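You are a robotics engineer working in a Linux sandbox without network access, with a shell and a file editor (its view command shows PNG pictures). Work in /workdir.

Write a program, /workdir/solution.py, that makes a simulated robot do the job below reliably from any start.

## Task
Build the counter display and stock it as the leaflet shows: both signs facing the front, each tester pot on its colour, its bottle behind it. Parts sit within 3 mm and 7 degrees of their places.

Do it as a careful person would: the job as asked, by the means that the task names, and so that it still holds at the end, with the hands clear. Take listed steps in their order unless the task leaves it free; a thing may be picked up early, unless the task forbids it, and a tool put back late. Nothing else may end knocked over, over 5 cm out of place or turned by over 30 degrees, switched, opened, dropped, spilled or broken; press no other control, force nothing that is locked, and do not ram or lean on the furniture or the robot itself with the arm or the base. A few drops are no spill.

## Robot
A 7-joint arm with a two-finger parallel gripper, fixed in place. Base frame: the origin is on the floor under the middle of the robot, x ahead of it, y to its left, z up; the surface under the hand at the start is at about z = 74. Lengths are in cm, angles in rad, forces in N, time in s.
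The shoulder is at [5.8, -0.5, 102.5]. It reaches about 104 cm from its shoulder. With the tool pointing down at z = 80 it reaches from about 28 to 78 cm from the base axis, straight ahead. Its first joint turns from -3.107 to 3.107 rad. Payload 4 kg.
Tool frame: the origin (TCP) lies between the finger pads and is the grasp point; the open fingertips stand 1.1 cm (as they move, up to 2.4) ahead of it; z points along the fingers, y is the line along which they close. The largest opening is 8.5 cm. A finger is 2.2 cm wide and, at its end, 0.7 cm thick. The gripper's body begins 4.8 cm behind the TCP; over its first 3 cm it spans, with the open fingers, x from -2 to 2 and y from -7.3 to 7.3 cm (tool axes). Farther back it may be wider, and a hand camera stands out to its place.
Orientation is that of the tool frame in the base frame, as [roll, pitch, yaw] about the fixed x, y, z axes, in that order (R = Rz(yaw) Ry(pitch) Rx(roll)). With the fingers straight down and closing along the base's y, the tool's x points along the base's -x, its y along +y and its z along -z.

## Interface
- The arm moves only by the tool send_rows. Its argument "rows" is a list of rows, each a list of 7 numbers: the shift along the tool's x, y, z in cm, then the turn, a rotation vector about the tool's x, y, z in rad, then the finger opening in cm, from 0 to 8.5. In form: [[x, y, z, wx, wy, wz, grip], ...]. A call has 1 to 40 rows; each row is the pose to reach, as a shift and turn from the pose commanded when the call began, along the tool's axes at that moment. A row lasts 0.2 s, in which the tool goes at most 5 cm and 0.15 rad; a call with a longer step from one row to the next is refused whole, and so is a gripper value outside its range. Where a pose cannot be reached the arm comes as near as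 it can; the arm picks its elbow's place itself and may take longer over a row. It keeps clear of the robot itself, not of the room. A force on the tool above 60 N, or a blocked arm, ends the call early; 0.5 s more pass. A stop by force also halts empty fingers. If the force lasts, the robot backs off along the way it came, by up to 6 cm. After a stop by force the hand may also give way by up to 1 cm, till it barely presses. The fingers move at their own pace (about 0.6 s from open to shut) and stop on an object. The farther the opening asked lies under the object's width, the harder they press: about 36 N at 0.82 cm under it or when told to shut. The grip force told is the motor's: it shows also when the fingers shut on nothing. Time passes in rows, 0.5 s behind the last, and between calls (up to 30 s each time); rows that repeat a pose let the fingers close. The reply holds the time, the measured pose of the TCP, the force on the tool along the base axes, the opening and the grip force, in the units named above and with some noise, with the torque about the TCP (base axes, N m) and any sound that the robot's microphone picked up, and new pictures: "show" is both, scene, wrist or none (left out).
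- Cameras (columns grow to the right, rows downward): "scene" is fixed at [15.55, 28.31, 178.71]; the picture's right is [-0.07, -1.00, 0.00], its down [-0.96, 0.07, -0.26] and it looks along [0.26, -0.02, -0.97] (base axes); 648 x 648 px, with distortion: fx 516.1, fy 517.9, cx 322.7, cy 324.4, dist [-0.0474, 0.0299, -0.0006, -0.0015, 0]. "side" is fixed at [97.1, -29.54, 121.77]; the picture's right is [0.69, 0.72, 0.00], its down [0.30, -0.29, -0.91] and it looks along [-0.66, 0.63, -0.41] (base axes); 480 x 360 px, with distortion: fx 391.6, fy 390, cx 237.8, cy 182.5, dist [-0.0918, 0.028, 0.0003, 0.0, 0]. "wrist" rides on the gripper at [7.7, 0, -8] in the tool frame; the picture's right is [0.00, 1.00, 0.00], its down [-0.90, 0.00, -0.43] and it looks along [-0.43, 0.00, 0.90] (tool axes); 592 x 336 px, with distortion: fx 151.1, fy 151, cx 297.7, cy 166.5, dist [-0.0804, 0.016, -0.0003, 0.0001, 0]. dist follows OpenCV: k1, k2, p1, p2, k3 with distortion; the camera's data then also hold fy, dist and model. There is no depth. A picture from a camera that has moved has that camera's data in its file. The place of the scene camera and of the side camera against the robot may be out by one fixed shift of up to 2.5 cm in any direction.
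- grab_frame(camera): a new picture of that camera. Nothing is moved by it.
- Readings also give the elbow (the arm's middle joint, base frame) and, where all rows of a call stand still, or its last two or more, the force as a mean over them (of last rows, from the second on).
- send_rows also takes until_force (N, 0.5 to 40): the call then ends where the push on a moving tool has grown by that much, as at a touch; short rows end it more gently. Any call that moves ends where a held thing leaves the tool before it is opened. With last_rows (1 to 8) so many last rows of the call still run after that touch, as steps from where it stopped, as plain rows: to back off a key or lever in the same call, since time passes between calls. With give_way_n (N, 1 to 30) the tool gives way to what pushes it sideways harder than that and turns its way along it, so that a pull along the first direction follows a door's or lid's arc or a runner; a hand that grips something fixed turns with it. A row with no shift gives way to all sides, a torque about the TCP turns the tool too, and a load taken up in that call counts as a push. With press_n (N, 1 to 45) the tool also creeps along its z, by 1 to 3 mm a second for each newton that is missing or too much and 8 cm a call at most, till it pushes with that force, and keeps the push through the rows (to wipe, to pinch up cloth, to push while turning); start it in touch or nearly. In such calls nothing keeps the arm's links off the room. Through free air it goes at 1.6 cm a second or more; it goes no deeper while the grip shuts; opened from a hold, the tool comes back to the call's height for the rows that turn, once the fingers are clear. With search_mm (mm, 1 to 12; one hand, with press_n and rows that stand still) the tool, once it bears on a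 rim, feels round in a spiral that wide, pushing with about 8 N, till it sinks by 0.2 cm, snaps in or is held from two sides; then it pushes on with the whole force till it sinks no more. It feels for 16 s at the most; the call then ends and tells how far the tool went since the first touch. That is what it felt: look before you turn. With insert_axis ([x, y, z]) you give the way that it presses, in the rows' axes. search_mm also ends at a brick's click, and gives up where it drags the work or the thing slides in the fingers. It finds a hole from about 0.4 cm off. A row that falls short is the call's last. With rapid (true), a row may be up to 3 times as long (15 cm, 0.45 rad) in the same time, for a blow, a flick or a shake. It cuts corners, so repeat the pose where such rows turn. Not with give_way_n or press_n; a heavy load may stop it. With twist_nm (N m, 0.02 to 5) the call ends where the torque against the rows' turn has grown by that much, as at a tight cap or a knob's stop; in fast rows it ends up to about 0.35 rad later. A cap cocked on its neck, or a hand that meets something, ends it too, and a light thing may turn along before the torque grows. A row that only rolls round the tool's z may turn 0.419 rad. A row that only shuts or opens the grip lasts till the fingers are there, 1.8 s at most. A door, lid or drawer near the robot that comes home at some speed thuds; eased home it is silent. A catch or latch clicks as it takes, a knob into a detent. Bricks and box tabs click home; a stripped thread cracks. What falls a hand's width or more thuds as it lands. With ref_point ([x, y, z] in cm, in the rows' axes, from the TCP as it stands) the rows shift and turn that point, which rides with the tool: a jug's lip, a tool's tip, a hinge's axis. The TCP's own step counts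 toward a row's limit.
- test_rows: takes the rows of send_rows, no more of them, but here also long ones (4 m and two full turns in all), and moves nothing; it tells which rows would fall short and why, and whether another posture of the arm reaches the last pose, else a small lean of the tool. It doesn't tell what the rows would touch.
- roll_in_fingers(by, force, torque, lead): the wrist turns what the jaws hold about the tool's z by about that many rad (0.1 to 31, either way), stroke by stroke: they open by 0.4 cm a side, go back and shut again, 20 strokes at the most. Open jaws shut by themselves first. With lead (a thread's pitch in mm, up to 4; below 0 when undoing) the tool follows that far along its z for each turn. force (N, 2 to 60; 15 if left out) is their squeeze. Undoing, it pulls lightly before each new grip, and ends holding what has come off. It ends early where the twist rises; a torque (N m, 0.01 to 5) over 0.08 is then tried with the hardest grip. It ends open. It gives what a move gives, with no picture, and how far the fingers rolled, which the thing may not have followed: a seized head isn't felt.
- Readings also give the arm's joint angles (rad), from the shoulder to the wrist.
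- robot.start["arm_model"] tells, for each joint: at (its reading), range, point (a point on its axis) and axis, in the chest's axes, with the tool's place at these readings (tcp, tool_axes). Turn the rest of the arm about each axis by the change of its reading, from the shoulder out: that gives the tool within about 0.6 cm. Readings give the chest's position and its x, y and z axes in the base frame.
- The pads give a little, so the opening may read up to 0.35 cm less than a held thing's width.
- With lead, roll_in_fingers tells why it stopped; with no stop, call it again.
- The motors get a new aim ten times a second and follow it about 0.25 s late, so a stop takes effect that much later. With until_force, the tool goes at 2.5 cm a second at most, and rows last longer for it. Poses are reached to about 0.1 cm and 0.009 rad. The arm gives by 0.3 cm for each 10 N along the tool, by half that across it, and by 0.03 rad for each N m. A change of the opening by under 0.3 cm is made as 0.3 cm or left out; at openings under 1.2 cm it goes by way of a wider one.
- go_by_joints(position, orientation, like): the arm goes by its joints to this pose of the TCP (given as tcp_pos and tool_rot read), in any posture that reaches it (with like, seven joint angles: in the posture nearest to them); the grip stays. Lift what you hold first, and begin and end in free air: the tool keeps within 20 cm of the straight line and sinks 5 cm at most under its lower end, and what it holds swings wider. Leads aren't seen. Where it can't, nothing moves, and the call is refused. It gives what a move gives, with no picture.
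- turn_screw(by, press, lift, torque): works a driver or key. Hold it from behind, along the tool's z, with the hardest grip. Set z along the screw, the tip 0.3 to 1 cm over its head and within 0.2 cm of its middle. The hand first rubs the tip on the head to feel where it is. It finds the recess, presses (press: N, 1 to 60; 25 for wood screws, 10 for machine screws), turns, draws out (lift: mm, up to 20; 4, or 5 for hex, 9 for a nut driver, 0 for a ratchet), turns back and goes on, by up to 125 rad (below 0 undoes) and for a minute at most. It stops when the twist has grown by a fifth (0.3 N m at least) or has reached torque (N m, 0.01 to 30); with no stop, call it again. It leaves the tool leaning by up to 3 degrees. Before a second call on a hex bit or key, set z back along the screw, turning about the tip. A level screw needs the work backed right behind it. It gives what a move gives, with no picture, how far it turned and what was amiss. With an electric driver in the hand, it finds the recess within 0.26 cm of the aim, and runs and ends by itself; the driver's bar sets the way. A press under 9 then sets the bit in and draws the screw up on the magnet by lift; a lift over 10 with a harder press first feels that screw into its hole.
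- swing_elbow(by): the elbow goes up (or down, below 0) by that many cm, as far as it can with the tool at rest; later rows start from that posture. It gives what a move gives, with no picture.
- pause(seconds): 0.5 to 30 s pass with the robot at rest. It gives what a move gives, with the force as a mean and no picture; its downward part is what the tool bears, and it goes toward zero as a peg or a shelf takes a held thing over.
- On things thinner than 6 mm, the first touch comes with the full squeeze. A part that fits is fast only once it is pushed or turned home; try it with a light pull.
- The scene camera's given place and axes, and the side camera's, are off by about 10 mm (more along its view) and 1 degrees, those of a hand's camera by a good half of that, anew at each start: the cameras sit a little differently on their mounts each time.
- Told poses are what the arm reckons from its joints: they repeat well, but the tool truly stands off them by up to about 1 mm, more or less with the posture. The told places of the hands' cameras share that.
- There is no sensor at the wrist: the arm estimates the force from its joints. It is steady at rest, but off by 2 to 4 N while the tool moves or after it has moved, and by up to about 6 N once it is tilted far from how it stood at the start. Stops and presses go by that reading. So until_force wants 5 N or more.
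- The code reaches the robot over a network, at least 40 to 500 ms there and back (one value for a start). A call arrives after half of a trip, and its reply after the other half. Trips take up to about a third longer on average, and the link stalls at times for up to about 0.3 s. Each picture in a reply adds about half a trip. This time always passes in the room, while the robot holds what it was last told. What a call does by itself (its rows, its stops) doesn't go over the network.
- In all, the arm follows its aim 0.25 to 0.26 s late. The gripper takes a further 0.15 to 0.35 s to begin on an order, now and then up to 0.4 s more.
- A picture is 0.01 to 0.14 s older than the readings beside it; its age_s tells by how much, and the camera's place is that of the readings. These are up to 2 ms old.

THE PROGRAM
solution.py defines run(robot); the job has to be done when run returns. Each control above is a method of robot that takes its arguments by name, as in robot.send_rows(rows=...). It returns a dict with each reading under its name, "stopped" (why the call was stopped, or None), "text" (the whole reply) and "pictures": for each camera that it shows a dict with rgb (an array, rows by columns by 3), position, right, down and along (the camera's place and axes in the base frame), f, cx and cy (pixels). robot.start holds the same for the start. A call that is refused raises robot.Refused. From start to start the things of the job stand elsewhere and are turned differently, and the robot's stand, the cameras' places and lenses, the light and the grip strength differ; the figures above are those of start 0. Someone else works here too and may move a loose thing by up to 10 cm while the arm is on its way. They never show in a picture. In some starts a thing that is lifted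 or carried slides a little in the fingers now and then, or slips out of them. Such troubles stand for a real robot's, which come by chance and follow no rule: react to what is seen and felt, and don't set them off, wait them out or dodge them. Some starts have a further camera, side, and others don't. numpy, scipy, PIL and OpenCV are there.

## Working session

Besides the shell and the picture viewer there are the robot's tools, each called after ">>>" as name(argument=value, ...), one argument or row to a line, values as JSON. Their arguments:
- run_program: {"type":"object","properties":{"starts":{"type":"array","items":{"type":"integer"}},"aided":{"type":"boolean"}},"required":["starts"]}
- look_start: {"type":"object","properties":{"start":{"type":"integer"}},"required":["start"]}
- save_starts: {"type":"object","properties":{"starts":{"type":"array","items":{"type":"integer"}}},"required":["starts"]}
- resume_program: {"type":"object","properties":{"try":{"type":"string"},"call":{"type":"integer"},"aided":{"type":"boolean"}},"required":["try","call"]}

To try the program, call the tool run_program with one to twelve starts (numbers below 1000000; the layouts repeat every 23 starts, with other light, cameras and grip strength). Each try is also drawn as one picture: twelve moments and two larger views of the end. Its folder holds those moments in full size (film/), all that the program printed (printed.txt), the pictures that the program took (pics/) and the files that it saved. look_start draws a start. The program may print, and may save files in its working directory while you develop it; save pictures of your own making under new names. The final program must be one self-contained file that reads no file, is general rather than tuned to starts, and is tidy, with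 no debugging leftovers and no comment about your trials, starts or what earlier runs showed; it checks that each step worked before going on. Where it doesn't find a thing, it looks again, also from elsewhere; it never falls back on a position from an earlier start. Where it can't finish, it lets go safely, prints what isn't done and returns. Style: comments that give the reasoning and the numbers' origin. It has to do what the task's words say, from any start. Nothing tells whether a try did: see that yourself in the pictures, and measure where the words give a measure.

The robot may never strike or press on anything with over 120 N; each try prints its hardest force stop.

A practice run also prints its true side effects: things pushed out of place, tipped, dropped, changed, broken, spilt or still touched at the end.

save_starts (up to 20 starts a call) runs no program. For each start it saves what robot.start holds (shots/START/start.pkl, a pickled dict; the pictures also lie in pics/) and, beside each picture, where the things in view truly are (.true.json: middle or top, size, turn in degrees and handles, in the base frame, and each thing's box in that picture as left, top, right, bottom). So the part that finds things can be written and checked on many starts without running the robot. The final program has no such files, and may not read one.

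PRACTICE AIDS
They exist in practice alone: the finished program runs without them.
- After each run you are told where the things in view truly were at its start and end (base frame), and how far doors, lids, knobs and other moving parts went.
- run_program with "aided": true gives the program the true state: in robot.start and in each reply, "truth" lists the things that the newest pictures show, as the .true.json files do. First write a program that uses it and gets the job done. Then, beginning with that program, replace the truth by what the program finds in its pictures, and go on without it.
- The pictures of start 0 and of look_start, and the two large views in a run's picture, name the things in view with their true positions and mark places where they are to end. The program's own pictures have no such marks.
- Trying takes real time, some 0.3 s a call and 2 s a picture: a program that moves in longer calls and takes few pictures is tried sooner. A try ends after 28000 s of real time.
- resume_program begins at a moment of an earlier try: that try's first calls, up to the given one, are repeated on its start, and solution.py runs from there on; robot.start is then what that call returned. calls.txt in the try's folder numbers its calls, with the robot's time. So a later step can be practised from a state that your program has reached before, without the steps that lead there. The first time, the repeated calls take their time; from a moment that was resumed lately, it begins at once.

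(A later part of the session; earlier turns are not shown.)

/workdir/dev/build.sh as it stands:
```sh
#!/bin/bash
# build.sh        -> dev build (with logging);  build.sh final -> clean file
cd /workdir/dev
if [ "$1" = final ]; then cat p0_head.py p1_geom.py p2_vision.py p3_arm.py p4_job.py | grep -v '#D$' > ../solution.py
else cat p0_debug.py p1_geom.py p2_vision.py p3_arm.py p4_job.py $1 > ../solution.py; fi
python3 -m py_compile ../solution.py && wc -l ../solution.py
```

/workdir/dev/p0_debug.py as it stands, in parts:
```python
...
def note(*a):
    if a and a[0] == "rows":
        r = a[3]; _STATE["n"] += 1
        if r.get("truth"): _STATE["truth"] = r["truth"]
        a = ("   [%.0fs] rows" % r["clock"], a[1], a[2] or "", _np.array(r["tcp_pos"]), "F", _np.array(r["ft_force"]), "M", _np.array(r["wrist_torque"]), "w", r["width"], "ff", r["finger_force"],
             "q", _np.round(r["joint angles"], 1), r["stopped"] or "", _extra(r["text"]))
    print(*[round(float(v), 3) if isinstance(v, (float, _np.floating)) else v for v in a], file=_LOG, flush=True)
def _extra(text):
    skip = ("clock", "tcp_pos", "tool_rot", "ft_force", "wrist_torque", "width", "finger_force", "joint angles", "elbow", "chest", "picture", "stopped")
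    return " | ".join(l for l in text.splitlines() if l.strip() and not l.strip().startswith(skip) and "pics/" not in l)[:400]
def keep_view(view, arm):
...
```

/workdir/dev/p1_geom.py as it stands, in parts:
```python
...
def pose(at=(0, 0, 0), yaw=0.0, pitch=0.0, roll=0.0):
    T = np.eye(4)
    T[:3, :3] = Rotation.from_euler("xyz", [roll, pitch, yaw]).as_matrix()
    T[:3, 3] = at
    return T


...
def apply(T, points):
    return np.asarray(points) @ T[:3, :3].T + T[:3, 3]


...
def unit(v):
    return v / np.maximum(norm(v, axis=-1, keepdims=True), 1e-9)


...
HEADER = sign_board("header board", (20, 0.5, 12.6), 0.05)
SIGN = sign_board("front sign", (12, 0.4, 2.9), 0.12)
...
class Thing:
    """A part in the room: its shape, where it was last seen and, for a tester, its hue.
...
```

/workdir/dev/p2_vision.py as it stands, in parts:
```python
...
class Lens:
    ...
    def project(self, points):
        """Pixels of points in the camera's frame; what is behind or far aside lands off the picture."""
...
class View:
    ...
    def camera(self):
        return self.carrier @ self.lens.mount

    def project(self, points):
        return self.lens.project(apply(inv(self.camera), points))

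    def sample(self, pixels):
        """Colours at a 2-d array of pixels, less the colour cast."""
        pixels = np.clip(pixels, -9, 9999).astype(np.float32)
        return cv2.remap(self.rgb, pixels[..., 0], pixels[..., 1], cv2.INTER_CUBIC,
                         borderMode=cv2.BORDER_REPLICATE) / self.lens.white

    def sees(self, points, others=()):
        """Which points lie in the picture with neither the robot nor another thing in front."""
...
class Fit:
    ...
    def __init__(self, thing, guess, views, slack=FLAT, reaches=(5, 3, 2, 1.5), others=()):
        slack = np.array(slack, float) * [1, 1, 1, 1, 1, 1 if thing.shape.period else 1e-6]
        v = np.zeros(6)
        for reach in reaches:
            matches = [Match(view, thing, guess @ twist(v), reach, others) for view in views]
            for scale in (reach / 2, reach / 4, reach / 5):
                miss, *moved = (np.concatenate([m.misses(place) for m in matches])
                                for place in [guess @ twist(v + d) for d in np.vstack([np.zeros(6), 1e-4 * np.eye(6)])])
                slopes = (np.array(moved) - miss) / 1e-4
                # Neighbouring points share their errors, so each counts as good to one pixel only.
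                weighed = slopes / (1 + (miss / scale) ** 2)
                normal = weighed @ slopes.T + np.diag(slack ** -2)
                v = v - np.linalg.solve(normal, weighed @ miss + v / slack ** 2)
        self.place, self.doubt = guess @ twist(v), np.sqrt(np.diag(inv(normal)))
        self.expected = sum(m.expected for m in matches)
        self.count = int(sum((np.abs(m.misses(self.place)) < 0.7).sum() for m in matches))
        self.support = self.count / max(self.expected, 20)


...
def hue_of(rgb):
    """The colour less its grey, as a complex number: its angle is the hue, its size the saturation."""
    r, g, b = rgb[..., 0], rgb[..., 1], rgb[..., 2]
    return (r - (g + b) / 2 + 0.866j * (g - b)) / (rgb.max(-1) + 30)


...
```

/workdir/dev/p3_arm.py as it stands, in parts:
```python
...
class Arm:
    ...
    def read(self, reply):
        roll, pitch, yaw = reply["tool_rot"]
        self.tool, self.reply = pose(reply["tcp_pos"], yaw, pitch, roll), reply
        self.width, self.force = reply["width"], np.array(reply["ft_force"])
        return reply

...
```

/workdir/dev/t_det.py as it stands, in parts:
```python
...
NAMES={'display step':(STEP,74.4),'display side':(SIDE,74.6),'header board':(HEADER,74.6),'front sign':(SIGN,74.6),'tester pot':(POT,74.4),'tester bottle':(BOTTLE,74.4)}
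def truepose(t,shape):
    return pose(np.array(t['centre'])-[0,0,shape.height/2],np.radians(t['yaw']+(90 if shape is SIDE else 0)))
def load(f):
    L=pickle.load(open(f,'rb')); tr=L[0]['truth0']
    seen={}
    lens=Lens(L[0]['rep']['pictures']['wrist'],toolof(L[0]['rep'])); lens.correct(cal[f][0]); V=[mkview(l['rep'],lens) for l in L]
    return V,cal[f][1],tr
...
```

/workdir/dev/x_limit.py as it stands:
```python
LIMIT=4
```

>>> run_program(
  starts=[0],
  aided=true,
)

```text
start 0: the program ran to its end; ended at 215 s after 63 calls; force stops 0; side effects: none; picture: runs/006_start0/film.png
truly, at the start (base frame, cm): display base middle [46.8, 34.7, 74.9], turned -133.0 degrees; display side middle [19.8, 57.3, 77.8], turned -45.0 degrees; display side middle [14.5, 52.0, 77.8], turned -45.0 degrees; display step middle [28.6, 54.1, 75.1], turned 45.0 degrees; header board middle [18.9, 63.8, 80.9], turned 45.0 degrees; front sign middle [27.9, 65.4, 76.0], turned 45.0 degrees; tester pot middle [58.5, 16.3, 76.0], turned -48.0 degrees; tester bottle middle [73.1, 18.6, 78.0], turned -48.0 degrees; tester pot middle [72.4, 28.7, 76.0], turned -48.0 degrees; tester bottle middle [59.2, 6.2, 78.0], turned -48.0 degrees; tester pot middle [53.8, 10.9, 76.0], turned 131.0 degrees; tester bottle middle [77.8, 24.9, 78.0], turned 129.0 degrees; tester pot middle [63.1, 20.5, 76.0], turned -48.0 degrees; tester bottle middle [63.8, 10.4, 78.0], turned -48.0 degrees; tester pot middle [67.7, 24.6, 76.0], turned -48.0 degrees; tester bottle middle [68.4, 14.5, 78.0], turned -48.0 degrees
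truly, at the end (base frame, cm): display base middle [46.8, 34.7, 74.9], turned -133.0 degrees; display side middle [58.8, 41.0, 78.0], turned -133.0 degrees; display side middle [41.1, 22.5, 78.0], turned -134.0 degrees; display step middle [50.0, 31.8, 81.0], turned -134.0 degrees; header board middle [51.3, 30.5, 87.0], turned -134.0 degrees; front sign middle [27.8, 65.5, 76.0], turned 45.0 degrees; tester pot middle [58.5, 16.3, 76.0], turned -48.0 degrees; tester bottle middle [73.1, 18.6, 78.0], turned -48.0 degrees; tester pot middle [72.4, 28.7, 76.0], turned -48.0 degrees; tester bottle middle [59.2, 6.2, 78.0], turned -48.0 degrees; tester pot middle [53.8, 10.9, 76.0], turned 131.0 degrees; tester bottle middle [77.8, 24.9, 78.0], turned 129.0 degrees; tester pot middle [63.1, 20.5, 76.0], turned -48.0 degrees; tester bottle middle [63.8, 10.4, 78.0], turned -48.0 degrees; tester pot middle [67.7, 24.6, 76.0], turned -48.0 degrees; tester bottle middle [68.4, 14.5, 78.0], turned -48.0 degrees
```

```bash
cd /workdir && cut -c1-330 runs/006_start0/log.txt | grep -v "^   view" | sed 's/  */ /g' | awk 'NR<=200' | grep -v "rows [0-9]* \[" 
```

```text
cal 5 [-0.038 0.042 -1.448 -0.002 0.014 -0.003 -0.001 -0.594 -0.134 0.137] truth-off [-0.01 0.03 0.07] tilt 0
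hues [ -8.345 40.208 102.799 -172.247 -92.308]
spot step [(1.5, 0.97, 1232), (0.94, 0.61, 1232), (0.92, 0.59, 1232), (0.72, 0.46, 1232)] truth-off [ 0.05 -0.02 0.09] tilt 0
spot header board [(1.39, 0.81, 486), (0.75, 0.49, 129), (0.71, 0.46, 200), (0.69, 0.41, 168)] truth-off [-0.12 0.27 0.13] tilt 3
print 0.211 0.2
spot front sign [(1.58, 0.94, 320), (0.88, 0.62, 170), (0.76, 0.42, 162), (0.75, 0.48, 199)] truth-off [ 0.02 -0. 0.18] tilt 0
print 0.079 0.2
spot side [(1.44, 0.95, 218), (1.42, 1.0, 224), (1.0, 0.61, 75), (0.93, 0.46, 235)] truth-off [ 0. -0.03 0.14] tilt 0
spot side [(1.42, 1.0, 224), (1.0, 0.61, 75), (0.93, 0.46, 235), (0.83, 0.33, 257)] truth-off [-0. -0.05 0.12] tilt 0
spot pot [(1.19, 0.84, 283), (0.63, 0.36, 283), (0.48, 0.38, 39), (0.33, 0.24, 131)] truth-off [0.01 0.06 0.03] tilt 0
spot pot [(1.01, 0.78, 282), (0.72, 0.35, 281), (0.65, 0.36, 284), (0.57, 0.4, 282)] truth-off [-0.03 0.01 0.04] tilt 0
spot pot [(0.98, 0.82, 283), (0.45, 0.33, 275), (0.42, 0.36, 283)] truth-off [0.01 0.04 0.03] tilt 0
spot pot [(1.1, 0.6, 282), (0.64, 0.34, 282), (0.47, 0.33, 274), (0.39, 0.23, 228)] truth-off [-0.01 -0. 0.05] tilt 0
spot pot [(1.04, 0.81, 284), (0.61, 0.37, 281)] truth-off [0.05 0.02 0.02] tilt 0
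spot bottle [(0.96, 0.72, 406), (0.56, 0.39, 180), (0.54, 0.39, 142), (0.52, 0.26, 209)] truth-off [ 0.02 -0.01 0.03] tilt 0
spot bottle [(1.06, 0.78, 382), (0.61, 0.36, 222), (0.59, 0.37, 498), (0.58, 0.35, 225)] truth-off [-0.02 0.09 0.04] tilt 0
spot bottle [(0.83, 0.69, 400), (0.58, 0.44, 406), (0.49, 0.35, 187), (0.4, 0.32, 253)] truth-off [-0.04 0.08 0.06] tilt 0
spot bottle [(1.14, 0.95, 19), (1.1, 0.63, 392), (0.8, 0.6, 19), (0.43, 0.24, 314)] truth-off [-47.82 53.9 0.07] tilt 0
spot bottle [(0.94, 0.68, 399), (0.32, 0.22, 390)] truth-off [ 0.06 -0.01 0.05] tilt 0
cal 6 [-0.133 -0.137 -1.506 -0.001 0.012 -0.003 0.006 -1.142 -1.022 0.134] truth-off [-0.02 0.01 -0.05] tilt 0
===== side
plan side [-0.2 1.381 0.425] wind 1.117 0.161
fit side sup 0.792 53 d [-0.027 0.011 -0.003 -0.019 -0. 0.005] doubt [0.04 0.112 0.03 0.019 0.003 0.021] truth-off [-0.07 0. 0.14] tilt 0
 [77s] rows 10 {'until_force': 8} [19.96 57.12 80.25] F [-0.5 -0.3 -0.6] M [-0.02 -0.02 0.03] w 6.19 ff 0.1 q [ 1. 0.9 -0.4 1.4 0.2 0.8 1. ] mean force: [-0.44, -0.31, -0.66] | joints allow a turn about the tool's z of: [4.887, -2.618]
fit side sup 0.941 51 d [ 0.017 -0.059 -0.006 -0.015 -0. 0.004] doubt [0.029 0.085 0.029 0.015 0.003 0.022] truth-off [-0.05 0.01 0.13] tilt 0
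before closing [-0.061 0.018 -0.071 -0.001 0.013 0.005]
fit side sup 0.846 26 d [ 0.015 0.013 -0. 0.002 0. -0.009] doubt [0.043 0.102 0.03 0.017 0.003 0.02 ] truth-off [-0.04 0.02 0.13] tilt 0
in hand [-0.003 0.016 -0.082 -0.011 -0. -0.004]
fit side sup 0.939 49 d [-0.001 -0.013 -0.002 -0.002 0.002 0.002] doubt [0.029 0.029 0.045 0.006 0.008 0.009] truth-off [-0.08 0.09 0.04] tilt 0
in hand [-0.004 0.003 -0.083 -0.013 0.001 -0.002]
fit side sup 0.898 49 d [-0.009 -0.001 0.001 0.001 0. 0.002] doubt [0.029 0.031 0.045 0.006 0.007 0.008] truth-off [0.06 0.06 0.02] tilt 1
fit base sup 0.929 84 d [-0.019 -0.014 -0.006 0. -0. -0.001] doubt [0.029 0.053 0.044 0.003 0.003 0.004] truth-off [-0.02 0.04 -0.06] tilt 0
fit side sup 0.979 48 d [-0.002 -0.015 0.001 -0.003 0.001 0.001] doubt [0.03 0.029 0.045 0.006 0.008 0.008] truth-off [0.01 0.09 0.01] tilt 1
fit base sup 0.918 61 d [ 0.002 -0.003 -0.002 -0. -0. 0.001] doubt [0.028 0.049 0.044 0.003 0.003 0.004] truth-off [-0.02 0.04 -0.06] tilt 0
over [-0.023 0.009 1.528 -0.006 0.002 -0.001]
 [92s] rows 18 {'until_force': 6} [58.49 40.82 80.46] F [-0.1 0.5 1.3] M [-0.09 0.07 0.12] w 5.4 ff 31.3 q [ 0.7 0.9 0. 1.2 -0.1 0.8 0.2] stopped in row 16: the force on the tool changed by as much as was asked; the commanded pose now lies on the row's line, as far along as the tool got joints allow a turn about the 
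down [-0.003 -0.041 0.138 -0.006 0.002 -0.001]
 [95s] rows 10 {'press_n': 12, 'insert_axis': [-0.2074817648644393, -0.0003984820873429995, 0.9782388044137091]} [58.54 40.86 80.43] F [-3.4 -2.2 12. ] M [-0.18 0.13 0.03] w 5.4 ff 31.1 q [ 0.7 0.9 0. 1.2 -0.1 0.8 0.2] mean force: [-2.26, -1.75, 10.36] | joints allow a turn about the tool's z of: [3.84, -3.491]
pressed [ 0.001 0.034 0.108 -0.004 0.003 -0.004]
eased [ 0.006 0.046 0.108 -0.003 0.001 -0.003]
fit base sup 0.844 77 d [ 0.018 0.007 0.002 -0. 0. -0.001] doubt [0.03 0.045 0.044 0.003 0.003 0.005] truth-off [-0.03 0.02 -0.06] tilt 0
fit side sup 0.845 58 d [ 0.013 -0.096 -0.032 -0.02 0.002 0.002] doubt [0.06 0.058 0.086 0.013 0.015 0.015] truth-off [-0. 0.02 -0.05] tilt 0
seated [-0.012 -0.072 -0.035 -0.02 0.002 0.003]
===== side
plan side [-0.2 0.235 0.65 ] wind 1.053 0.274
fit side sup 0.66 53 d [ 0.07 0.122 -0.001 0.002 0. 0.01 ] doubt [0.047 0.131 0.03 0.022 0.003 0.022] truth-off [-0.03 0.08 0.12] tilt 0
 [111s] rows 11 {'until_force': 8} [14.68 51.9 80.19] F [ 0.4 -0.2 -0.3] M [0.01 0.1 0.05] w 6.08 ff 0.0 q [ 1. 0.8 -0.4 1.7 0.2 0.6 0.9] mean force: [0.31, -0.29, -0.3] | joints allow a turn about the tool's z of: [4.887, -2.967]
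fit side sup 0.863 51 d [-0.049 -0.086 -0.005 -0.022 -0. -0.001] doubt [0.028 0.095 0.029 0.017 0.003 0.016] truth-off [-0.06 0.03 0.11] tilt 0
before closing [-0.028 0.074 -0.023 -0.005 0.024 -0.008]
fit side sup 0.8 25 d [-0.012 0.098 0.002 0.012 -0. 0.006] doubt [0.055 0.133 0.03 0.022 0.003 0.023] truth-off [-0.21 0.07 0.01] tilt 1
in hand [-0.128 0.006 -0.052 -0.012 0.007 -0.001]
fit side sup 0.367 49 d [-0.001 0.001 -0.011 -0.007 -0.001 -0.001] doubt [0.038 0.039 0.047 0.007 0.008 0.009] truth-off [-0.23 0.08 -0.01] tilt 1
in hand [-0.128 0.006 -0.052 -0.012 0.007 -0.001]
fit side sup 0.479 48 d [ 0.013 -0.039 0.007 -0.001 0.001 -0.002] doubt [0.031 0.037 0.047 0.008 0.009 0.009] truth-off [0.04 0.18 0.03] tilt 1
fit base sup 1.0 219 d [-0.006 -0.001 0.013 -0.001 0. 0.002] doubt [0.016 0.016 0.027 0.003 0.003 0.002] truth-off [-0.03 0.02 -0.05] tilt 0
fit side sup 0.531 49 d [ 0.012 -0.048 0.014 0.001 0.001 -0. ] doubt [0.032 0.036 0.046 0.007 0.009 0.009] truth-off [0.01 0.13 0.02] tilt 0
fit base sup 0.984 184 d [-0. 0.01 0.013 -0.001 0.001 0. ] doubt [0.017 0.017 0.027 0.003 0.003 0.002] truth-off [-0.02 0.02 -0.03] tilt 0
over [ 0.033 -0.013 1.522 0.001 -0.002 0.004]
 [126s] rows 18 {'until_force': 6} [40.99 22.29 80.43] F [2.1 0.4 1.4] M [-0.12 0.16 0.06] w 5.4 ff 32.5 q [ 0.5 0.5 -0. 2.2 -0.1 0.3 0.4] stopped in row 15: the force on the tool changed by as much as was asked; the commanded pose now lies on the row's line, as far along as the tool got joints allow a turn about the to
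down [-0.032 0.072 0.142 0.001 -0.002 -0.001]
 [128s] rows 10 {'press_n': 12, 'insert_axis': [-0.21139305012028914, -0.008398366021880904, 0.9773650524798826]} [40.97 22.3 80.41] F [-1.4 0.5 11.3] M [-0.27 0.02 0.07] w 5.4 ff 32.1 q [ 0.5 0.5 -0. 2.2 -0.1 0.2 0.4] mean force: [-1.46, 0.52, 10.97] | joints allow a turn about the tool's z of: [4.538, -4.014]
pressed [-0.016 0.088 0.122 0.005 -0.009 -0. ]
eased [-0.021 0.083 0.142 0.003 -0.004 -0.001]
fit base sup 0.941 203 d [-0.008 0.025 -0.003 -0. 0. 0. ] doubt [0.022 0.017 0.031 0.003 0.003 0.003] truth-off [ 0. 0. -0.04] tilt 0
fit side sup 0.915 59 d [ 0.08 -0.072 -0.019 -0.017 -0.006 -0.002] doubt [0.058 0.057 0.085 0.011 0.014 0.016] truth-off [ 0.03 0. -0.02] tilt 0
seated [ 0.051 -0.082 -0.01 -0.017 -0.007 -0.003]
===== step
plan step [-0.12 1.618 0.482] wind 2.776 0.197
fit step sup 0.925 252 d [ 0.018 -0.01 -0.047 0. -0.001 -0.001] doubt [0.014 0.012 0.023 0.003 0.002 0.002] truth-off [-0.03 -0.01 0.04] tilt 0
 [148s] rows 7 {'until_force': 8} [28.75 54.19 76.78] F [-0.3 0.2 -0.9] M [-0.09 -0.08 0.02] w 6.99 ff 0.0 q [ 0.8 1.1 -0.7 1.1 0.7 1.2 2.4] mean force: [-0.26, 0.29, -0.89] | joints allow a turn about the tool's z of: [6.283, -0.873]
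fit step sup 0.989 189 d [-0.048 0.012 -0.015 -0. 0.001 0. ] doubt [0.012 0.011 0.019 0.003 0.002 0.001] truth-off [-0.07 -0.03 0.03] tilt 0
before closing [-0.024 0.004 -0.071 0.001 -0.001 -0.003]
fit step sup 0.989 184 d [-0.021 -0.017 -0.012 -0. 0.001 0.001] doubt [0.012 0.012 0.019 0.003 0.002 0.002] truth-off [-0.07 -0.06 0.02] tilt 0
in hand [-0.05 -0.012 -0.1 0.001 0.002 -0.003]
fit step sup 0.989 185 d [ 0.003 0.001 -0.016 -0. 0.004 0.001] doubt [0.012 0.013 0.023 0.009 0.003 0.001] truth-off [-0.07 0.03 0.02] tilt 0
in hand [-0.047 -0.011 -0.116 0. 0.006 -0.002]
fit step sup 0.881 185 d [-0.003 0.004 -0.007 -0.001 0.001 -0. ] doubt [0.013 0.014 0.023 0.009 0.003 0.002] truth-off [-0.01 0.07 -0.03] tilt 0
fit base sup 0.993 152 d [ 0.025 -0.029 -0.002 0. -0. -0.002] doubt [0.023 0.025 0.04 0.003 0.003 0.003] truth-off [-0.04 0.01 -0.04] tilt 0
fit step sup 0.941 185 d [-0.001 0.001 -0.006 -0.001 0. -0. ] doubt [0.013 0.014 0.023 0.008 0.003 0.002] truth-off [ 0.05 0.03 -0.06] tilt 0
fit base sup 1.0 162 d [-0.018 0.01 -0.012 0. -0. 0. ] doubt [0.021 0.024 0.036 0.003 0.003 0.003] truth-off [-0.02 0.01 -0.05] tilt 0
over [ 0.044 -0.04 1.494 -0.002 -0.001 -0.005]
 [166s] rows 17 {'until_force': 6} [49.87 31.68 82.72] F [-0.6 -0.3 0.6] M [-0.02 -0.01 0.08] w 5.59 ff 33.8 q [ 0.6 0.7 -0.1 1.6 0. 0.7 0.2] stopped in row 16: the force on the tool changed by as much as was asked; the commanded pose now lies on the row's line, as far along as the tool got joints allow a turn about th
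down [-0.113 0.013 0.065 0. 0.001 -0.004]
 [169s] rows 10 {'press_n': 12, 'insert_axis': [-0.11474668839366381, -0.0005887389505410748, 0.9933946098550845]} [49.92 31.73 82.71] F [-1.3 -0.9 10.2] M [-0.08 0.18 0.05] w 5.59 ff 33.5 q [ 0.6 0.7 -0.1 1.6 0. 0.7 0.2] mean force: [-1.35, -0.82, 9.54] | joints allow a turn about the tool's z of: [4.014, -3.665]
pressed [-0.189 0.015 0.055 0. 0.003 -0.004]
eased [-0.21 0.023 0.045 0. 0.003 -0.004]
fit base sup 1.0 170 d [ 0.015 0.031 -0.003 -0. 0. 0.002] doubt [0.022 0.023 0.034 0.003 0.003 0.003] truth-off [-0. -0.02 -0.05] tilt 0
fit step sup 0.983 236 d [-0.048 -0.007 -0.012 -0.004 0.001 -0.004] doubt [0.014 0.018 0.027 0.014 0.004 0.001] truth-off [ 0.03 -0.02 -0.07] tilt 0
seated [-0.057 -0.039 -0.009 -0.004 0.001 -0.005]
===== header board
plan header board [0. 0.885 0.167] wind 2.559 0.213
fit header board sup 0.897 87 d [-0.336 -0.077 -0.001 -0.018 0. 0.001] doubt [0.162 0.074 0.03 0.006 0.003 0.003] truth-off [-0.38 -0.05 0.13] tilt 3
 [188s] rows 10 {'until_force': 8} [18.51 63.92 86.76] F [-0.1 0.5 0.6] M [-0.18 0.08 0.1 ] w 2.62 ff 0.0 q [ 1.2 1.1 -0.7 0.8 0.6 1.4 2.3] mean force: [-0.16, 0.54, 0.55] | joints allow a turn about the tool's z of: [5.76, -0.873]
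fit header board sup 0.943 87 d [ 0.271 -0.126 0.001 -0.01 0. -0.002] doubt [0.045 0.037 0.03 0.003 0.003 0.002] truth-off [-0.14 0.1 0.13] tilt 3
before closing [ 0.23 0.006 0.012 -0.009 0.001 0.004]
fit header board sup 0.969 65 d [ 0.031 -0.255 0.001 -0.008 0. -0. ] doubt [0.045 0.044 0.03 0.003 0.003 0.002] truth-off [-0.07 0.08 0.14] tilt 2
in hand [ 0.24 -0.069 -0.003 -0.006 -0.002 0.004]
fit header board sup 0.987 78 d [-0.001 -0.009 0. 0.002 0. -0.005] doubt [0.046 0.028 0.049 0.002 0.005 0.003] truth-off [ 0.02 -0.09 0.17] tilt 1
in hand [ 0.239 -0.078 -0.003 -0.005 -0.002 -0.001]
fit header board sup 0.966 87 d [-0.003 0.055 -0.003 0.002 -0.002 0. ] doubt [0.046 0.026 0.05 0.002 0.005 0.002] truth-off [-0.02 -0.01 0.16] tilt 1
fit step sup 0.819 149 d [ 0.007 0.059 0.015 -0. 0. 0.002] doubt [0.02 0.032 0.043 0.003 0.003 0.004] truth-off [ 0.07 -0.07 -0.06] tilt 0
fit header board sup 0.966 87 d [ 0.001 -0.001 -0.001 -0. 0. 0. ] doubt [0.046 0.025 0.05 0.002 0.005 0.002] truth-off [0.03 0.03 0.15] tilt 1
fit step sup 0.809 141 d [-0.004 -0.012 0.004 0. -0. -0.002] doubt [0.017 0.036 0.041 0.003 0.003 0.004] truth-off [ 0.06 -0.06 -0.05] tilt 0
over [ 0.002 -0.12 1.411 -0.005 -0.004 -0.005]
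 [206s] rows 17 {'until_force': 6} [51.45 30.62 92.87] F [-0.6 0.7 0.8] M [-0.28 0.16 0.05] w 0.49 ff 33.1 q [ 0.5 0.7 -0.1 1.3 0.1 1.2 0.2] stopped in row 17: the force on the tool changed by as much as was asked; the commanded pose now lies on the row's line, as far along as the tool got mean force: [-0.95, 0.85, 6.
down [-0.002 -0.016 0.081 -0. -0.005 -0.001]
 [209s] rows 10 {'press_n': 12, 'insert_axis': [-0.0019999986666669337, 0.003592638676016657, 0.9999915464406072]} [51.52 30.68 92.86] F [-2.1 -0.3 11.1] M [-0.31 0.13 0.14] w 0.49 ff 33.7 q [ 0.5 0.7 -0.1 1.3 0.1 1.2 0.2] mean force: [-2.13, -0.14, 10.07] | joints allow a turn about the tool's z of: [3.84, -3.491]
pressed [-0.094 0.017 0.071 0.002 -0.005 -0.001]
eased [-0.037 0.002 0.081 0.002 -0.005 -0.001]
fit step sup 0.743 179 d [ 0.004 0.046 0.004 -0. 0. 0.001] doubt [0.02 0.033 0.042 0.003 0.003 0.004] truth-off [-0. -0.09 -0.05] tilt 0
fit header board sup 0.947 114 d [-0.11 -0.132 -0.02 -0.005 0.006 0. ] doubt [0.151 0.046 0.09 0.004 0.014 0.002] truth-off [-0.04 0.09 0.02] tilt 0
seated [-0.112 -0.178 -0.025 -0.005 0.006 -0.001]
```

View /workdir/runs/006_start0/film.png

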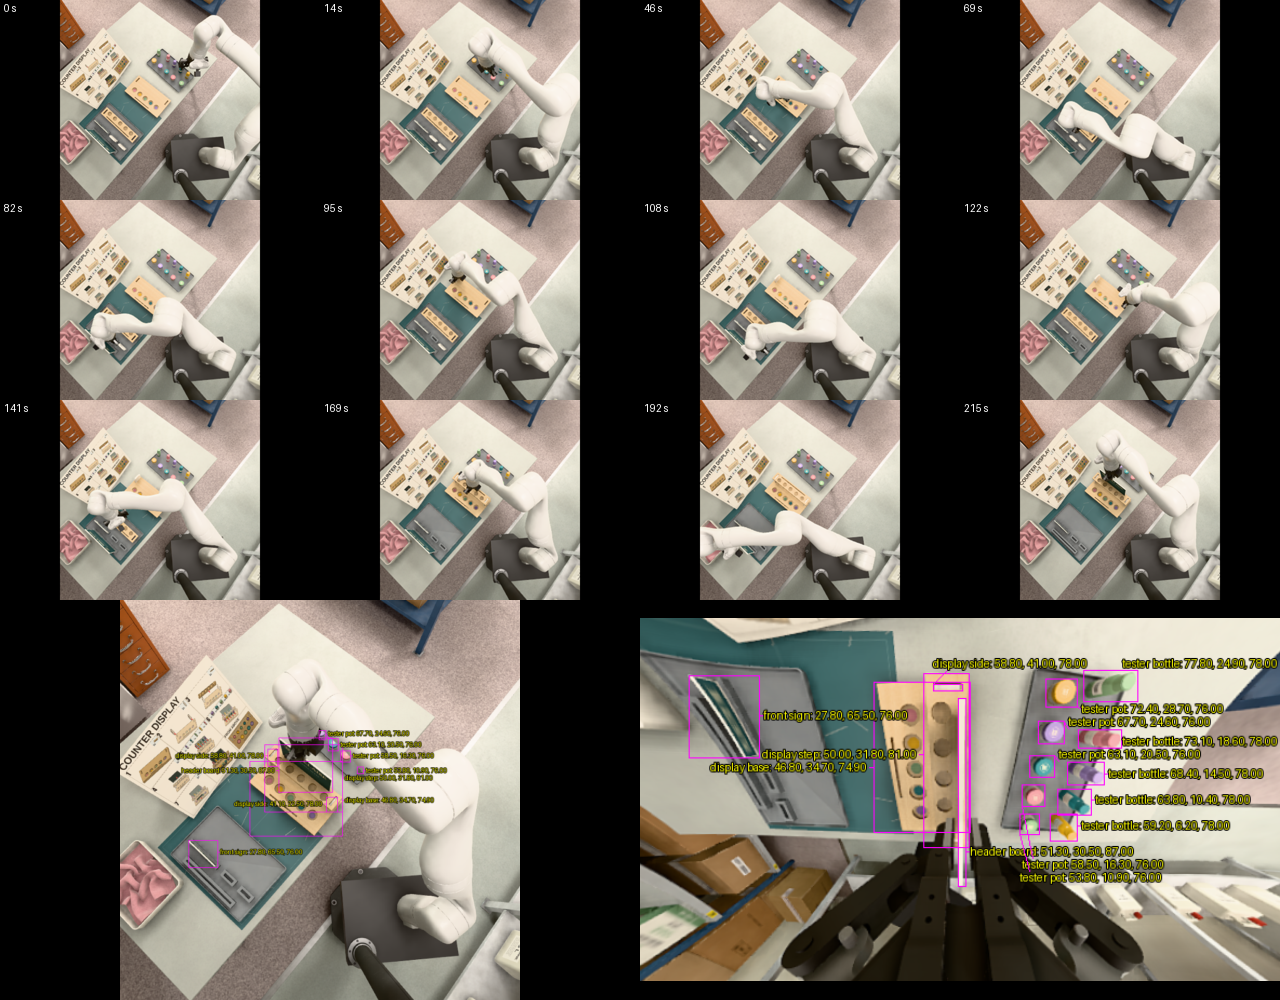

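```bash
cd /workdir/dev && sed -i 's/self.count \/ max(self.expected, 20)/self.count \/ max(self.expected, 20 * len(views))/' p2_vision.py && python3 - <<'E'
s=open('p0_debug.py').read()
s=s.replace('''    return " | ".join(l for l in text.splitlines() if l.strip() and not l.strip().startswith(skip) and "pics/" not in l)[:400]''','''    skip += ("joints allow", "mean force")
    return " | ".join(l for l in text.splitlines() if l.strip() and not l.strip().startswith(skip) and "pics/" not in l)[:300]''')
s=s.replace('''a[1], a[2] or "",''','''a[1], " ".join("%s=%s" % kv for kv in a[2].items() if kv[0] != "insert_axis"),''').replace('''r["stopped"] or "",''','''(r["stopped"] or "").replace("the force on the tool changed by as much as was asked; the commanded pose now lies on the row's line, as far along as the tool got", "TOUCH")[:200],''')
open('p0_debug.py','w').write(s)
E
echo "LIMIT=15" > x_limit.py; ./build.sh x_limit.py; cat > /tmp/t1.py <<'E'
from t_det import *
for f in sorted(cal):
    V,B,tr=load(f); H=[V[k] for k in (1,8,9,10)]
    line=np.arange(-30,30.1,1.0); g=np.stack([*np.meshgrid(line,line),np.zeros((len(line),)*2)],-1)+B[:3,3]
    c=np.vstack([v.sample(v.project(g))[v.sees(g)] for v in H]); c=c[c.min(1)>50]; V[0].lens.white=np.median(c/c.mean(1,keepdims=True),0)
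    oth=[Thing(NAMES[t['name']][0],truepose(t,NAMES[t['name']][0])) for t in tr if t['name'] in NAMES]
    line=f[12:19]
    for th in oth:
      if th.shape in (HEADER,SIGN):
        half=th.shape.half; line+=' |'+th.shape.name[:4]
        for yaw in (0,np.pi):
            place=th.place@pose(yaw=yaw)
            face = apply(place, [(x * half[0], -half[1], z * half[2]) for x in np.linspace(-0.9, 0.9, 15) for z in np.linspace(.9,1.8,6)])
            o=[]
            for v in V[1:]:
                fc=unit(v.camera[:3, 3] - place[:3, 3]) @ -place[:3, 1]
                s=v.sees(face,[t for t in oth if t is not th])
                if fc>.15 and s.sum()>20: o.append('%.2f:%.2f'%(fc,np.percentile(-hue_of(v.sample(v.project(face)[None])[0][s]).real,75)))
            line+=' [%s]'%' '.join(o[:5])
    print(line)
E
python3 - < /tmp/t1.py
```

```text
924 ../solution.py
start1/ |head [0.72:0.37 0.93:0.35 0.76:0.38 0.46:0.37] [] |fron [0.64:0.09 0.84:0.33 0.87:0.11 0.81:0.20 0.69:0.10] []
start14 |head [0.71:0.37 0.92:0.35 0.72:0.38 0.34:0.35] [] |fron [0.62:0.10 0.81:0.35 0.85:0.14 0.78:0.20 0.63:0.10] []
start16 |head [0.74:0.42 0.90:0.40 0.72:0.42 0.35:0.39] [] |fron [0.66:0.13 0.81:0.41 0.81:0.17 0.75:0.30 0.63:0.13] []
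start2/ |head [0.72:0.34 0.90:0.32 0.68:0.36 0.26:0.30] [] |fron [0.65:0.09 0.76:0.20 0.81:0.13 0.85:0.36 0.76:0.17] []
start21 |head [0.75:0.36 0.92:0.34 0.73:0.36 0.35:0.35] [] |fron [0.69:0.10 0.81:0.31 0.84:0.14 0.80:0.20 0.66:0.10] []
start3/ |head [0.75:0.38 0.94:0.35 0.70:0.39 0.30:0.34] [] |fron [0.67:0.13 0.83:0.31 0.89:0.17 0.76:0.23 0.61:0.12] []
start4/ |head [0.75:0.43 0.94:0.41 0.73:0.45 0.38:0.44] [] |fron [0.70:0.22 0.81:0.43 0.89:0.28 0.84:0.37 0.67:0.23] []
start5/ |head [0.72:0.35 0.93:0.35 0.83:0.37 0.69:0.36 0.28:0.30] [] |fron [0.64:0.11 0.78:0.29 0.86:0.17 0.87:0.35 0.78:0.19] []
start8/ |head [0.73:0.36 0.95:0.33 0.73:0.36 0.40:0.33] [] |fron [0.67:0.09 0.82:0.20 0.90:0.10 0.83:0.16 0.67:0.10] []
start9/ |head [0.76:0.40 0.94:0.34 0.78:0.39 0.50:0.40] [] |fron [0.71:0.16 0.85:0.38 0.88:0.19 0.84:0.38 0.73:0.16] []
```

>>> run_program(
  starts=[0,3],
  aided=true,
)

```text
start 0: the program crashed; ended at 87 s after 17 calls; force stops 0; side effects: none; picture: runs/007_start0/film.png
truly, at the start (base frame, cm): display base middle [46.8, 34.7, 74.9], turned -133.0 degrees; display side middle [19.8, 57.3, 77.8], turned -45.0 degrees; display side middle [14.5, 52.0, 77.8], turned -45.0 degrees; display step middle [28.6, 54.1, 75.1], turned 45.0 degrees; header board middle [18.9, 63.8, 80.9], turned 45.0 degrees; front sign middle [27.9, 65.4, 76.0], turned 45.0 degrees; tester pot middle [58.5, 16.3, 76.0], turned -48.0 degrees; tester bottle middle [73.1, 18.6, 78.0], turned -48.0 degrees; tester pot middle [72.4, 28.7, 76.0], turned -48.0 degrees; tester bottle middle [59.2, 6.2, 78.0], turned -48.0 degrees; tester pot middle [53.8, 10.9, 76.0], turned 131.0 degrees; tester bottle middle [77.8, 24.9, 78.0], turned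 129.0 degrees; tester pot middle [63.1, 20.5, 76.0], turned -48.0 degrees; tester bottle middle [63.8, 10.4, 78.0], turned -48.0 degrees; tester pot middle [67.7, 24.6, 76.0], turned -48.0 degrees; tester bottle middle [68.4, 14.5, 78.0], turned -48.0 degrees
truly, at the end (base frame, cm): display base middle [46.8, 34.7, 74.9], turned -133.0 degrees; display side middle [58.0, 40.2, 79.3], turned -132.0 degrees; display side middle [14.5, 52.0, 77.8], turned -45.0 degrees; display step middle [28.6, 54.1, 75.1], turned 45.0 degrees; header board middle [18.9, 63.9, 80.9], turned 45.0 degrees; front sign middle [27.9, 65.4, 76.0], turned 45.0 degrees; tester pot middle [58.5, 16.3, 76.0], turned -48.0 degrees; tester bottle middle [73.1, 18.6, 78.0], turned -48.0 degrees; tester pot middle [72.4, 28.7, 76.0], turned -48.0 degrees; tester bottle middle [59.2, 6.2, 78.0], turned -48.0 degrees; tester pot middle [53.8, 10.9, 76.0], turned 131.0 degrees; tester bottle middle [77.8, 24.9, 78.0], turned 129.0 degrees; tester pot middle [63.1, 20.5, 76.0], turned -48.0 degrees; tester bottle middle [63.8, 10.4, 78.0], turned -48.0 degrees; tester pot middle [67.7, 24.6, 76.0], turned -48.0 degrees; tester bottle middle [68.4, 14.5, 78.0], turned -48.0 degrees
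Traceback (most recent call last):
  File "solution.py", line 921, in run
    job.build()
    ~~~~~~~~~^^
  File "solution.py", line 915, in build
    self.put(host, seat)
    ~~~~~~~~^^^^^^^^^^^^
  File "solution.py", line 868, in put
    view = self.look(over_seat(how.depth + 3))
  File "solution.py", line 697, in look
    self.go(goal, grip=grip, rest=3, show="wrist")
    ~~~~~~~^^^^^^^^^^^^^^^^^^^^^^^^^^^^^^^^^^^^^^^
  File "solution.py", line 692, in go
    raise Trouble("the arm was stopped: %s" % arm.reply["stopped"])
<run_path>.Trouble: the arm was stopped: stopped in row 19: the held thing left the tool; the commanded pose is now the measured one

start 3: the program crashed; ended at 299 s after 87 calls; force stops 0; side effects: none; picture: runs/007_start3/film.png
truly, at the start (base frame, cm): display base middle [60.1, 35.7, 74.9], turned -52.0 degrees; display side middle [30.4, 53.7, 77.8], turned -45.0 degrees; display side middle [25.1, 48.4, 77.8], turned -45.0 degrees; display step middle [39.2, 50.6, 75.1], turned 45.0 degrees; header board middle [29.5, 60.3, 80.9], turned 45.0 degrees; front sign middle [38.5, 61.9, 76.0], turned 45.0 degrees; tester pot middle [68.0, 11.2, 76.0], turned -44.0 degrees; tester bottle middle [82.4, 14.6, 78.0], turned -44.0 degrees; tester pot middle [80.9, 24.6, 76.0], turned -44.0 degrees; tester bottle middle [69.4, 1.2, 78.0], turned -44.0 degrees; tester pot middle [63.7, 6.8, 76.0], turned -44.0 degrees; tester bottle middle [86.7, 19.0, 78.0], turned -44.0 degrees; tester pot middle [72.3, 15.7, 76.0], turned -44.0 degrees; tester bottle middle [73.7, 5.7, 78.0], turned -44.0 degrees; tester pot middle [76.6, 20.1, 76.0], turned -44.0 degrees; tester bottle middle [78.0, 10.1, 78.0], turned -44.0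 degrees
truly, at the end (base frame, cm): display base middle [60.2, 35.7, 74.9], turned -52.0 degrees; display side middle [55.8, 48.4, 78.0], turned -52.0 degrees; display side middle [71.4, 28.2, 78.0], turned 128.0 degrees; display step middle [36.6, 52.1, 75.1], turned 45.0 degrees; header board middle [69.2, 41.0, 75.5], turned 121.0 degrees; front sign middle [38.5, 61.9, 76.0], turned 45.0 degrees; tester pot middle [68.0, 11.2, 76.0], turned -44.0 degrees; tester bottle middle [53.2, 42.0, 77.0], turned -58.0 degrees; tester pot middle [80.9, 24.6, 76.0], turned -44.0 degrees; tester bottle middle [59.9, 41.5, 79.4], turned -36.0 degrees; tester pot middle [63.7, 6.8, 76.0], turned -44.0 degrees; tester bottle middle [86.7, 19.0, 78.0], turned -44.0 degrees; tester pot middle [72.3, 15.7, 76.0], turned -44.0 degrees; tester bottle middle [73.7, 5.7, 78.0], turned -44.0 degrees; tester pot middle [76.6, 20.1, 76.0], turned -44.0 degrees; tester bottle middle [78.0, 10.1, 78.0], turned -44.0 degrees
Traceback (most recent call last):
  File "solution.py", line 921, in run
    job.build()
    ~~~~~~~~~^^
  File "solution.py", line 913, in build
    grasp, seat = self.plan(thing, host, seat)
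                  ~~~~~~~~~^^^^^^^^^^^^^^^^^^^
  File "solution.py", line 821, in plan
    take = [cost(thing.place @ g, how.opening, thing) for g in grasps]
                 ~~~~~~~~~~~~^~~
ValueError: matmul: Input operand 0 does not have enough dimensions (has 0, gufunc core with signature (n?,k),(k,m?)->(n?,m?) requires 1)
```

```bash
cd /workdir && sed 's/  */ /g' runs/007_start0/log.txt | tail -14 | cut -c1-260; echo; tail -4 runs/007_start0/calls.txt | cut -c1-200; echo; sed 's/  */ /g' runs/007_start3/log.txt | grep "^spot" | cut -c1-200 | tail -10;  sed 's/  */ /g' runs/007_start3/log.txt | grep -A14 "===== step" | cut -c1-220
```

```text
 [75s] rows 5 [19.91 57.08 83.66] F [ 1.2 -0.1 -1. ] M [-0.14 0.18 -0.05] w 6.19 ff 0.0 q [ 1. 0.8 -0.5 1.4 0.2 0.9 1. ] 
 [78s] rows 11 until_force=8 [19.98 57.09 80.1 ] F [ 0.1 1. -1.5] M [-0.25 0.1 0.13] w 6.19 ff 0.1 q [ 1. 0.9 -0.5 1.4 0.2 0.8 1. ] 
 view 11
fit side sup 0.882 51 d [ 0.029 -0.041 -0.004 -0.008 0. -0.008] doubt [0.026 0.086 0.029 0.016 0.003 0.017] truth-off [-0.01 0.02 0.07] tilt 0
before closing [-0.035 -0.018 0.016 0.006 0.008 -0.01 ]
 [80s] rows 6 [19.98 57.09 80.13] F [-0.1 0.7 -0.9] M [-0.24 0.09 0.14] w 5.4 ff 30.7 q [ 1. 0.9 -0.5 1.4 0.2 0.8 1. ] 
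 view 12
fit side sup 0.808 26 d [-0.012 0.042 -0. -0.002 0. -0.012] doubt [0.048 0.106 0.03 0.018 0.003 0.023] truth-off [-0.06 0.04 0.07] tilt 0
in hand [ 0.028 0.027 -0.01 -0.01 -0.004 -0.023]
 [83s] rows 10 [20.02 57.09 83.09] F [ 0.7 -1.4 -3.3] M [ 0.19 0.12 -0.17] w 5.4 ff 30.9 q [ 1. 0.9 -0.4 1.4 0.2 0.9 1. ] 
 view 13
fit side sup 0.729 48 d [ 0.011 -0.051 0.022 0.004 0.004 0.002] doubt [0.029 0.033 0.045 0.007 0.008 0.009] truth-off [-0.05 0.11 0.05] tilt 0
in hand [ 0.038 -0.024 0.013 -0.006 0. -0.021]
 [87s] rows 21 [58.5 40.92 84.38] F [ 0.5 -0.1 0.4] M [-0.11 0.09 0.13] w 4.41 ff 0.0 q [ 0.6 0.9 -0. 1.2 -0. 0.9 0.2] stopped in row 19: the held thing left the tool; the commanded pose is now the measured one 

14 78.2 s send_rows
15 80.4 s send_rows
16 83.0 s send_rows
17 87.2 s send_rows

spot pot [(1.08, 0.71, 287), (0.63, 0.39, 284), (0.42, 0.28, 83), (0.2, 0.11, 142)] truth-off [-0.02 0.04 -0.03] tilt 0
spot pot [(1.08, 0.77, 283), (0.65, 0.25, 281), (0.53, 0.38, 259), (0.42, 0.2, 284)] truth-off [ 0. -0. -0.03] tilt 0
spot pot [(0.92, 0.68, 283), (0.44, 0.3, 282)] truth-off [-0.06 0.01 -0.02] tilt 0
spot pot [(1.04, 0.65, 283), (0.49, 0.22, 295), (0.33, 0.15, 220), (0.31, 0.14, 254)] truth-off [-0.03 -0.01 -0.01] tilt 0
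spot pot [(0.9, 0.72, 283), (0.45, 0.24, 281)] truth-off [-0.05 0.05 -0.02] tilt 0
spot bottle [(0.96, 0.7, 379), (0.51, 0.33, 109), (0.43, 0.29, 108), (0.42, 0.28, 101)] truth-off [-0.04 -0.04 -0.01] tilt 0
spot bottle [(1.19, 0.78, 396), (0.44, 0.22, 259), (0.44, 0.24, 424), (0.41, 0.22, 125)] truth-off [-0.04 0.06 -0.08] tilt 0
spot bottle [(0.39, 0.24, 347), (0.32, 0.21, 184)] truth-off [-1.54 -0.54 0.02] tilt 0
spot bottle [(0.91, 0.52, 409), (0.65, 0.35, 109), (0.56, 0.34, 374), (0.4, 0.17, 178)] truth-off [ 0.05 -0.02 -0.02] tilt 0
spot bottle [(0.87, 0.63, 385), (0.39, 0.22, 169), (0.35, 0.27, 368)] truth-off [ 0.12 -0.03 0.01] tilt 0
===== step
plan step [0. 0.613 inf] wind -0.211 -1.506
 [148s] rows 20 [39.36 50.5 80.8 ] F [-3. 0.6 0.3] M [ 0.14 -0.18 -0.17] w 6.99 ff 0.0 q [ 1.1 0.9 0.3 1.2 -0.3 1.1 -0. ] 
 view 28
fit step sup 0.118 288 d [-0.555 -0.295 0.003 -0. 0. 0.002] doubt [0.092 0.033 0.029 0.003 0.003 0.005] truth-off [ 2.5 -2.16 0.06] tilt 0
 [149s] rows 5 [39.23 50.52 78.39] F [-1.9 0.1 -0.7] M [ 0.16 -0.19 -0.04] w 6.99 ff 0.0 q [ 1.1 1. 0.3 1.2 -0.3 1. -0. ] 
 [151s] rows 7 until_force=8 [39.34 50.62 77.41] F [-1.1 0.5 0.2] M [ 0.1 -0.04 -0.16] w 6.99 ff 0.3 q [ 1.1 1. 0.3 1.2 -0.3 1. 0. ] stopped in row 5: TOUCH 
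 view 29
fit step sup 0.055 256 d [-0.266 -0.184 0.016 0. 0.002 0.014] doubt [0.079 0.037 0.028 0.003 0.003 0.005] truth-off [ 2.63 -1.87 0.07] tilt 0
before closing [ 0.093 -0.019 -0.663 0.006 -0.003 0.004]
 [153s] rows 6 [39.06 51.02 77.89] F [-5.1 1.9 7.3] M [ 0.58 0.12 -0.08] w 4.73 ff 3.6 q [ 1.1 1. 0.3 1.2 -0.3 1. 0. ] 
 view 30
fit step sup 0.087 240 d [-0.16 -0.29 -0.001 0. -0. 0.002] doubt [0.076 0.029 0.028 0.003 0.003 0.004] truth-off [ 2.78 -1.87 0.05] tilt 0
in hand [-0.186 -0.569 -1.132 -0.02 0.002 -0.001]
 [156s] rows 10 [39.29 50.68 80.31] F [-1.2 1.5 -0.8] M [ 0. 0.03 -0.06] w 4.6 ff 0.0 q [ 1.1 0.9 0.3 1.2 -0.3 1.1 -0. ] 
```

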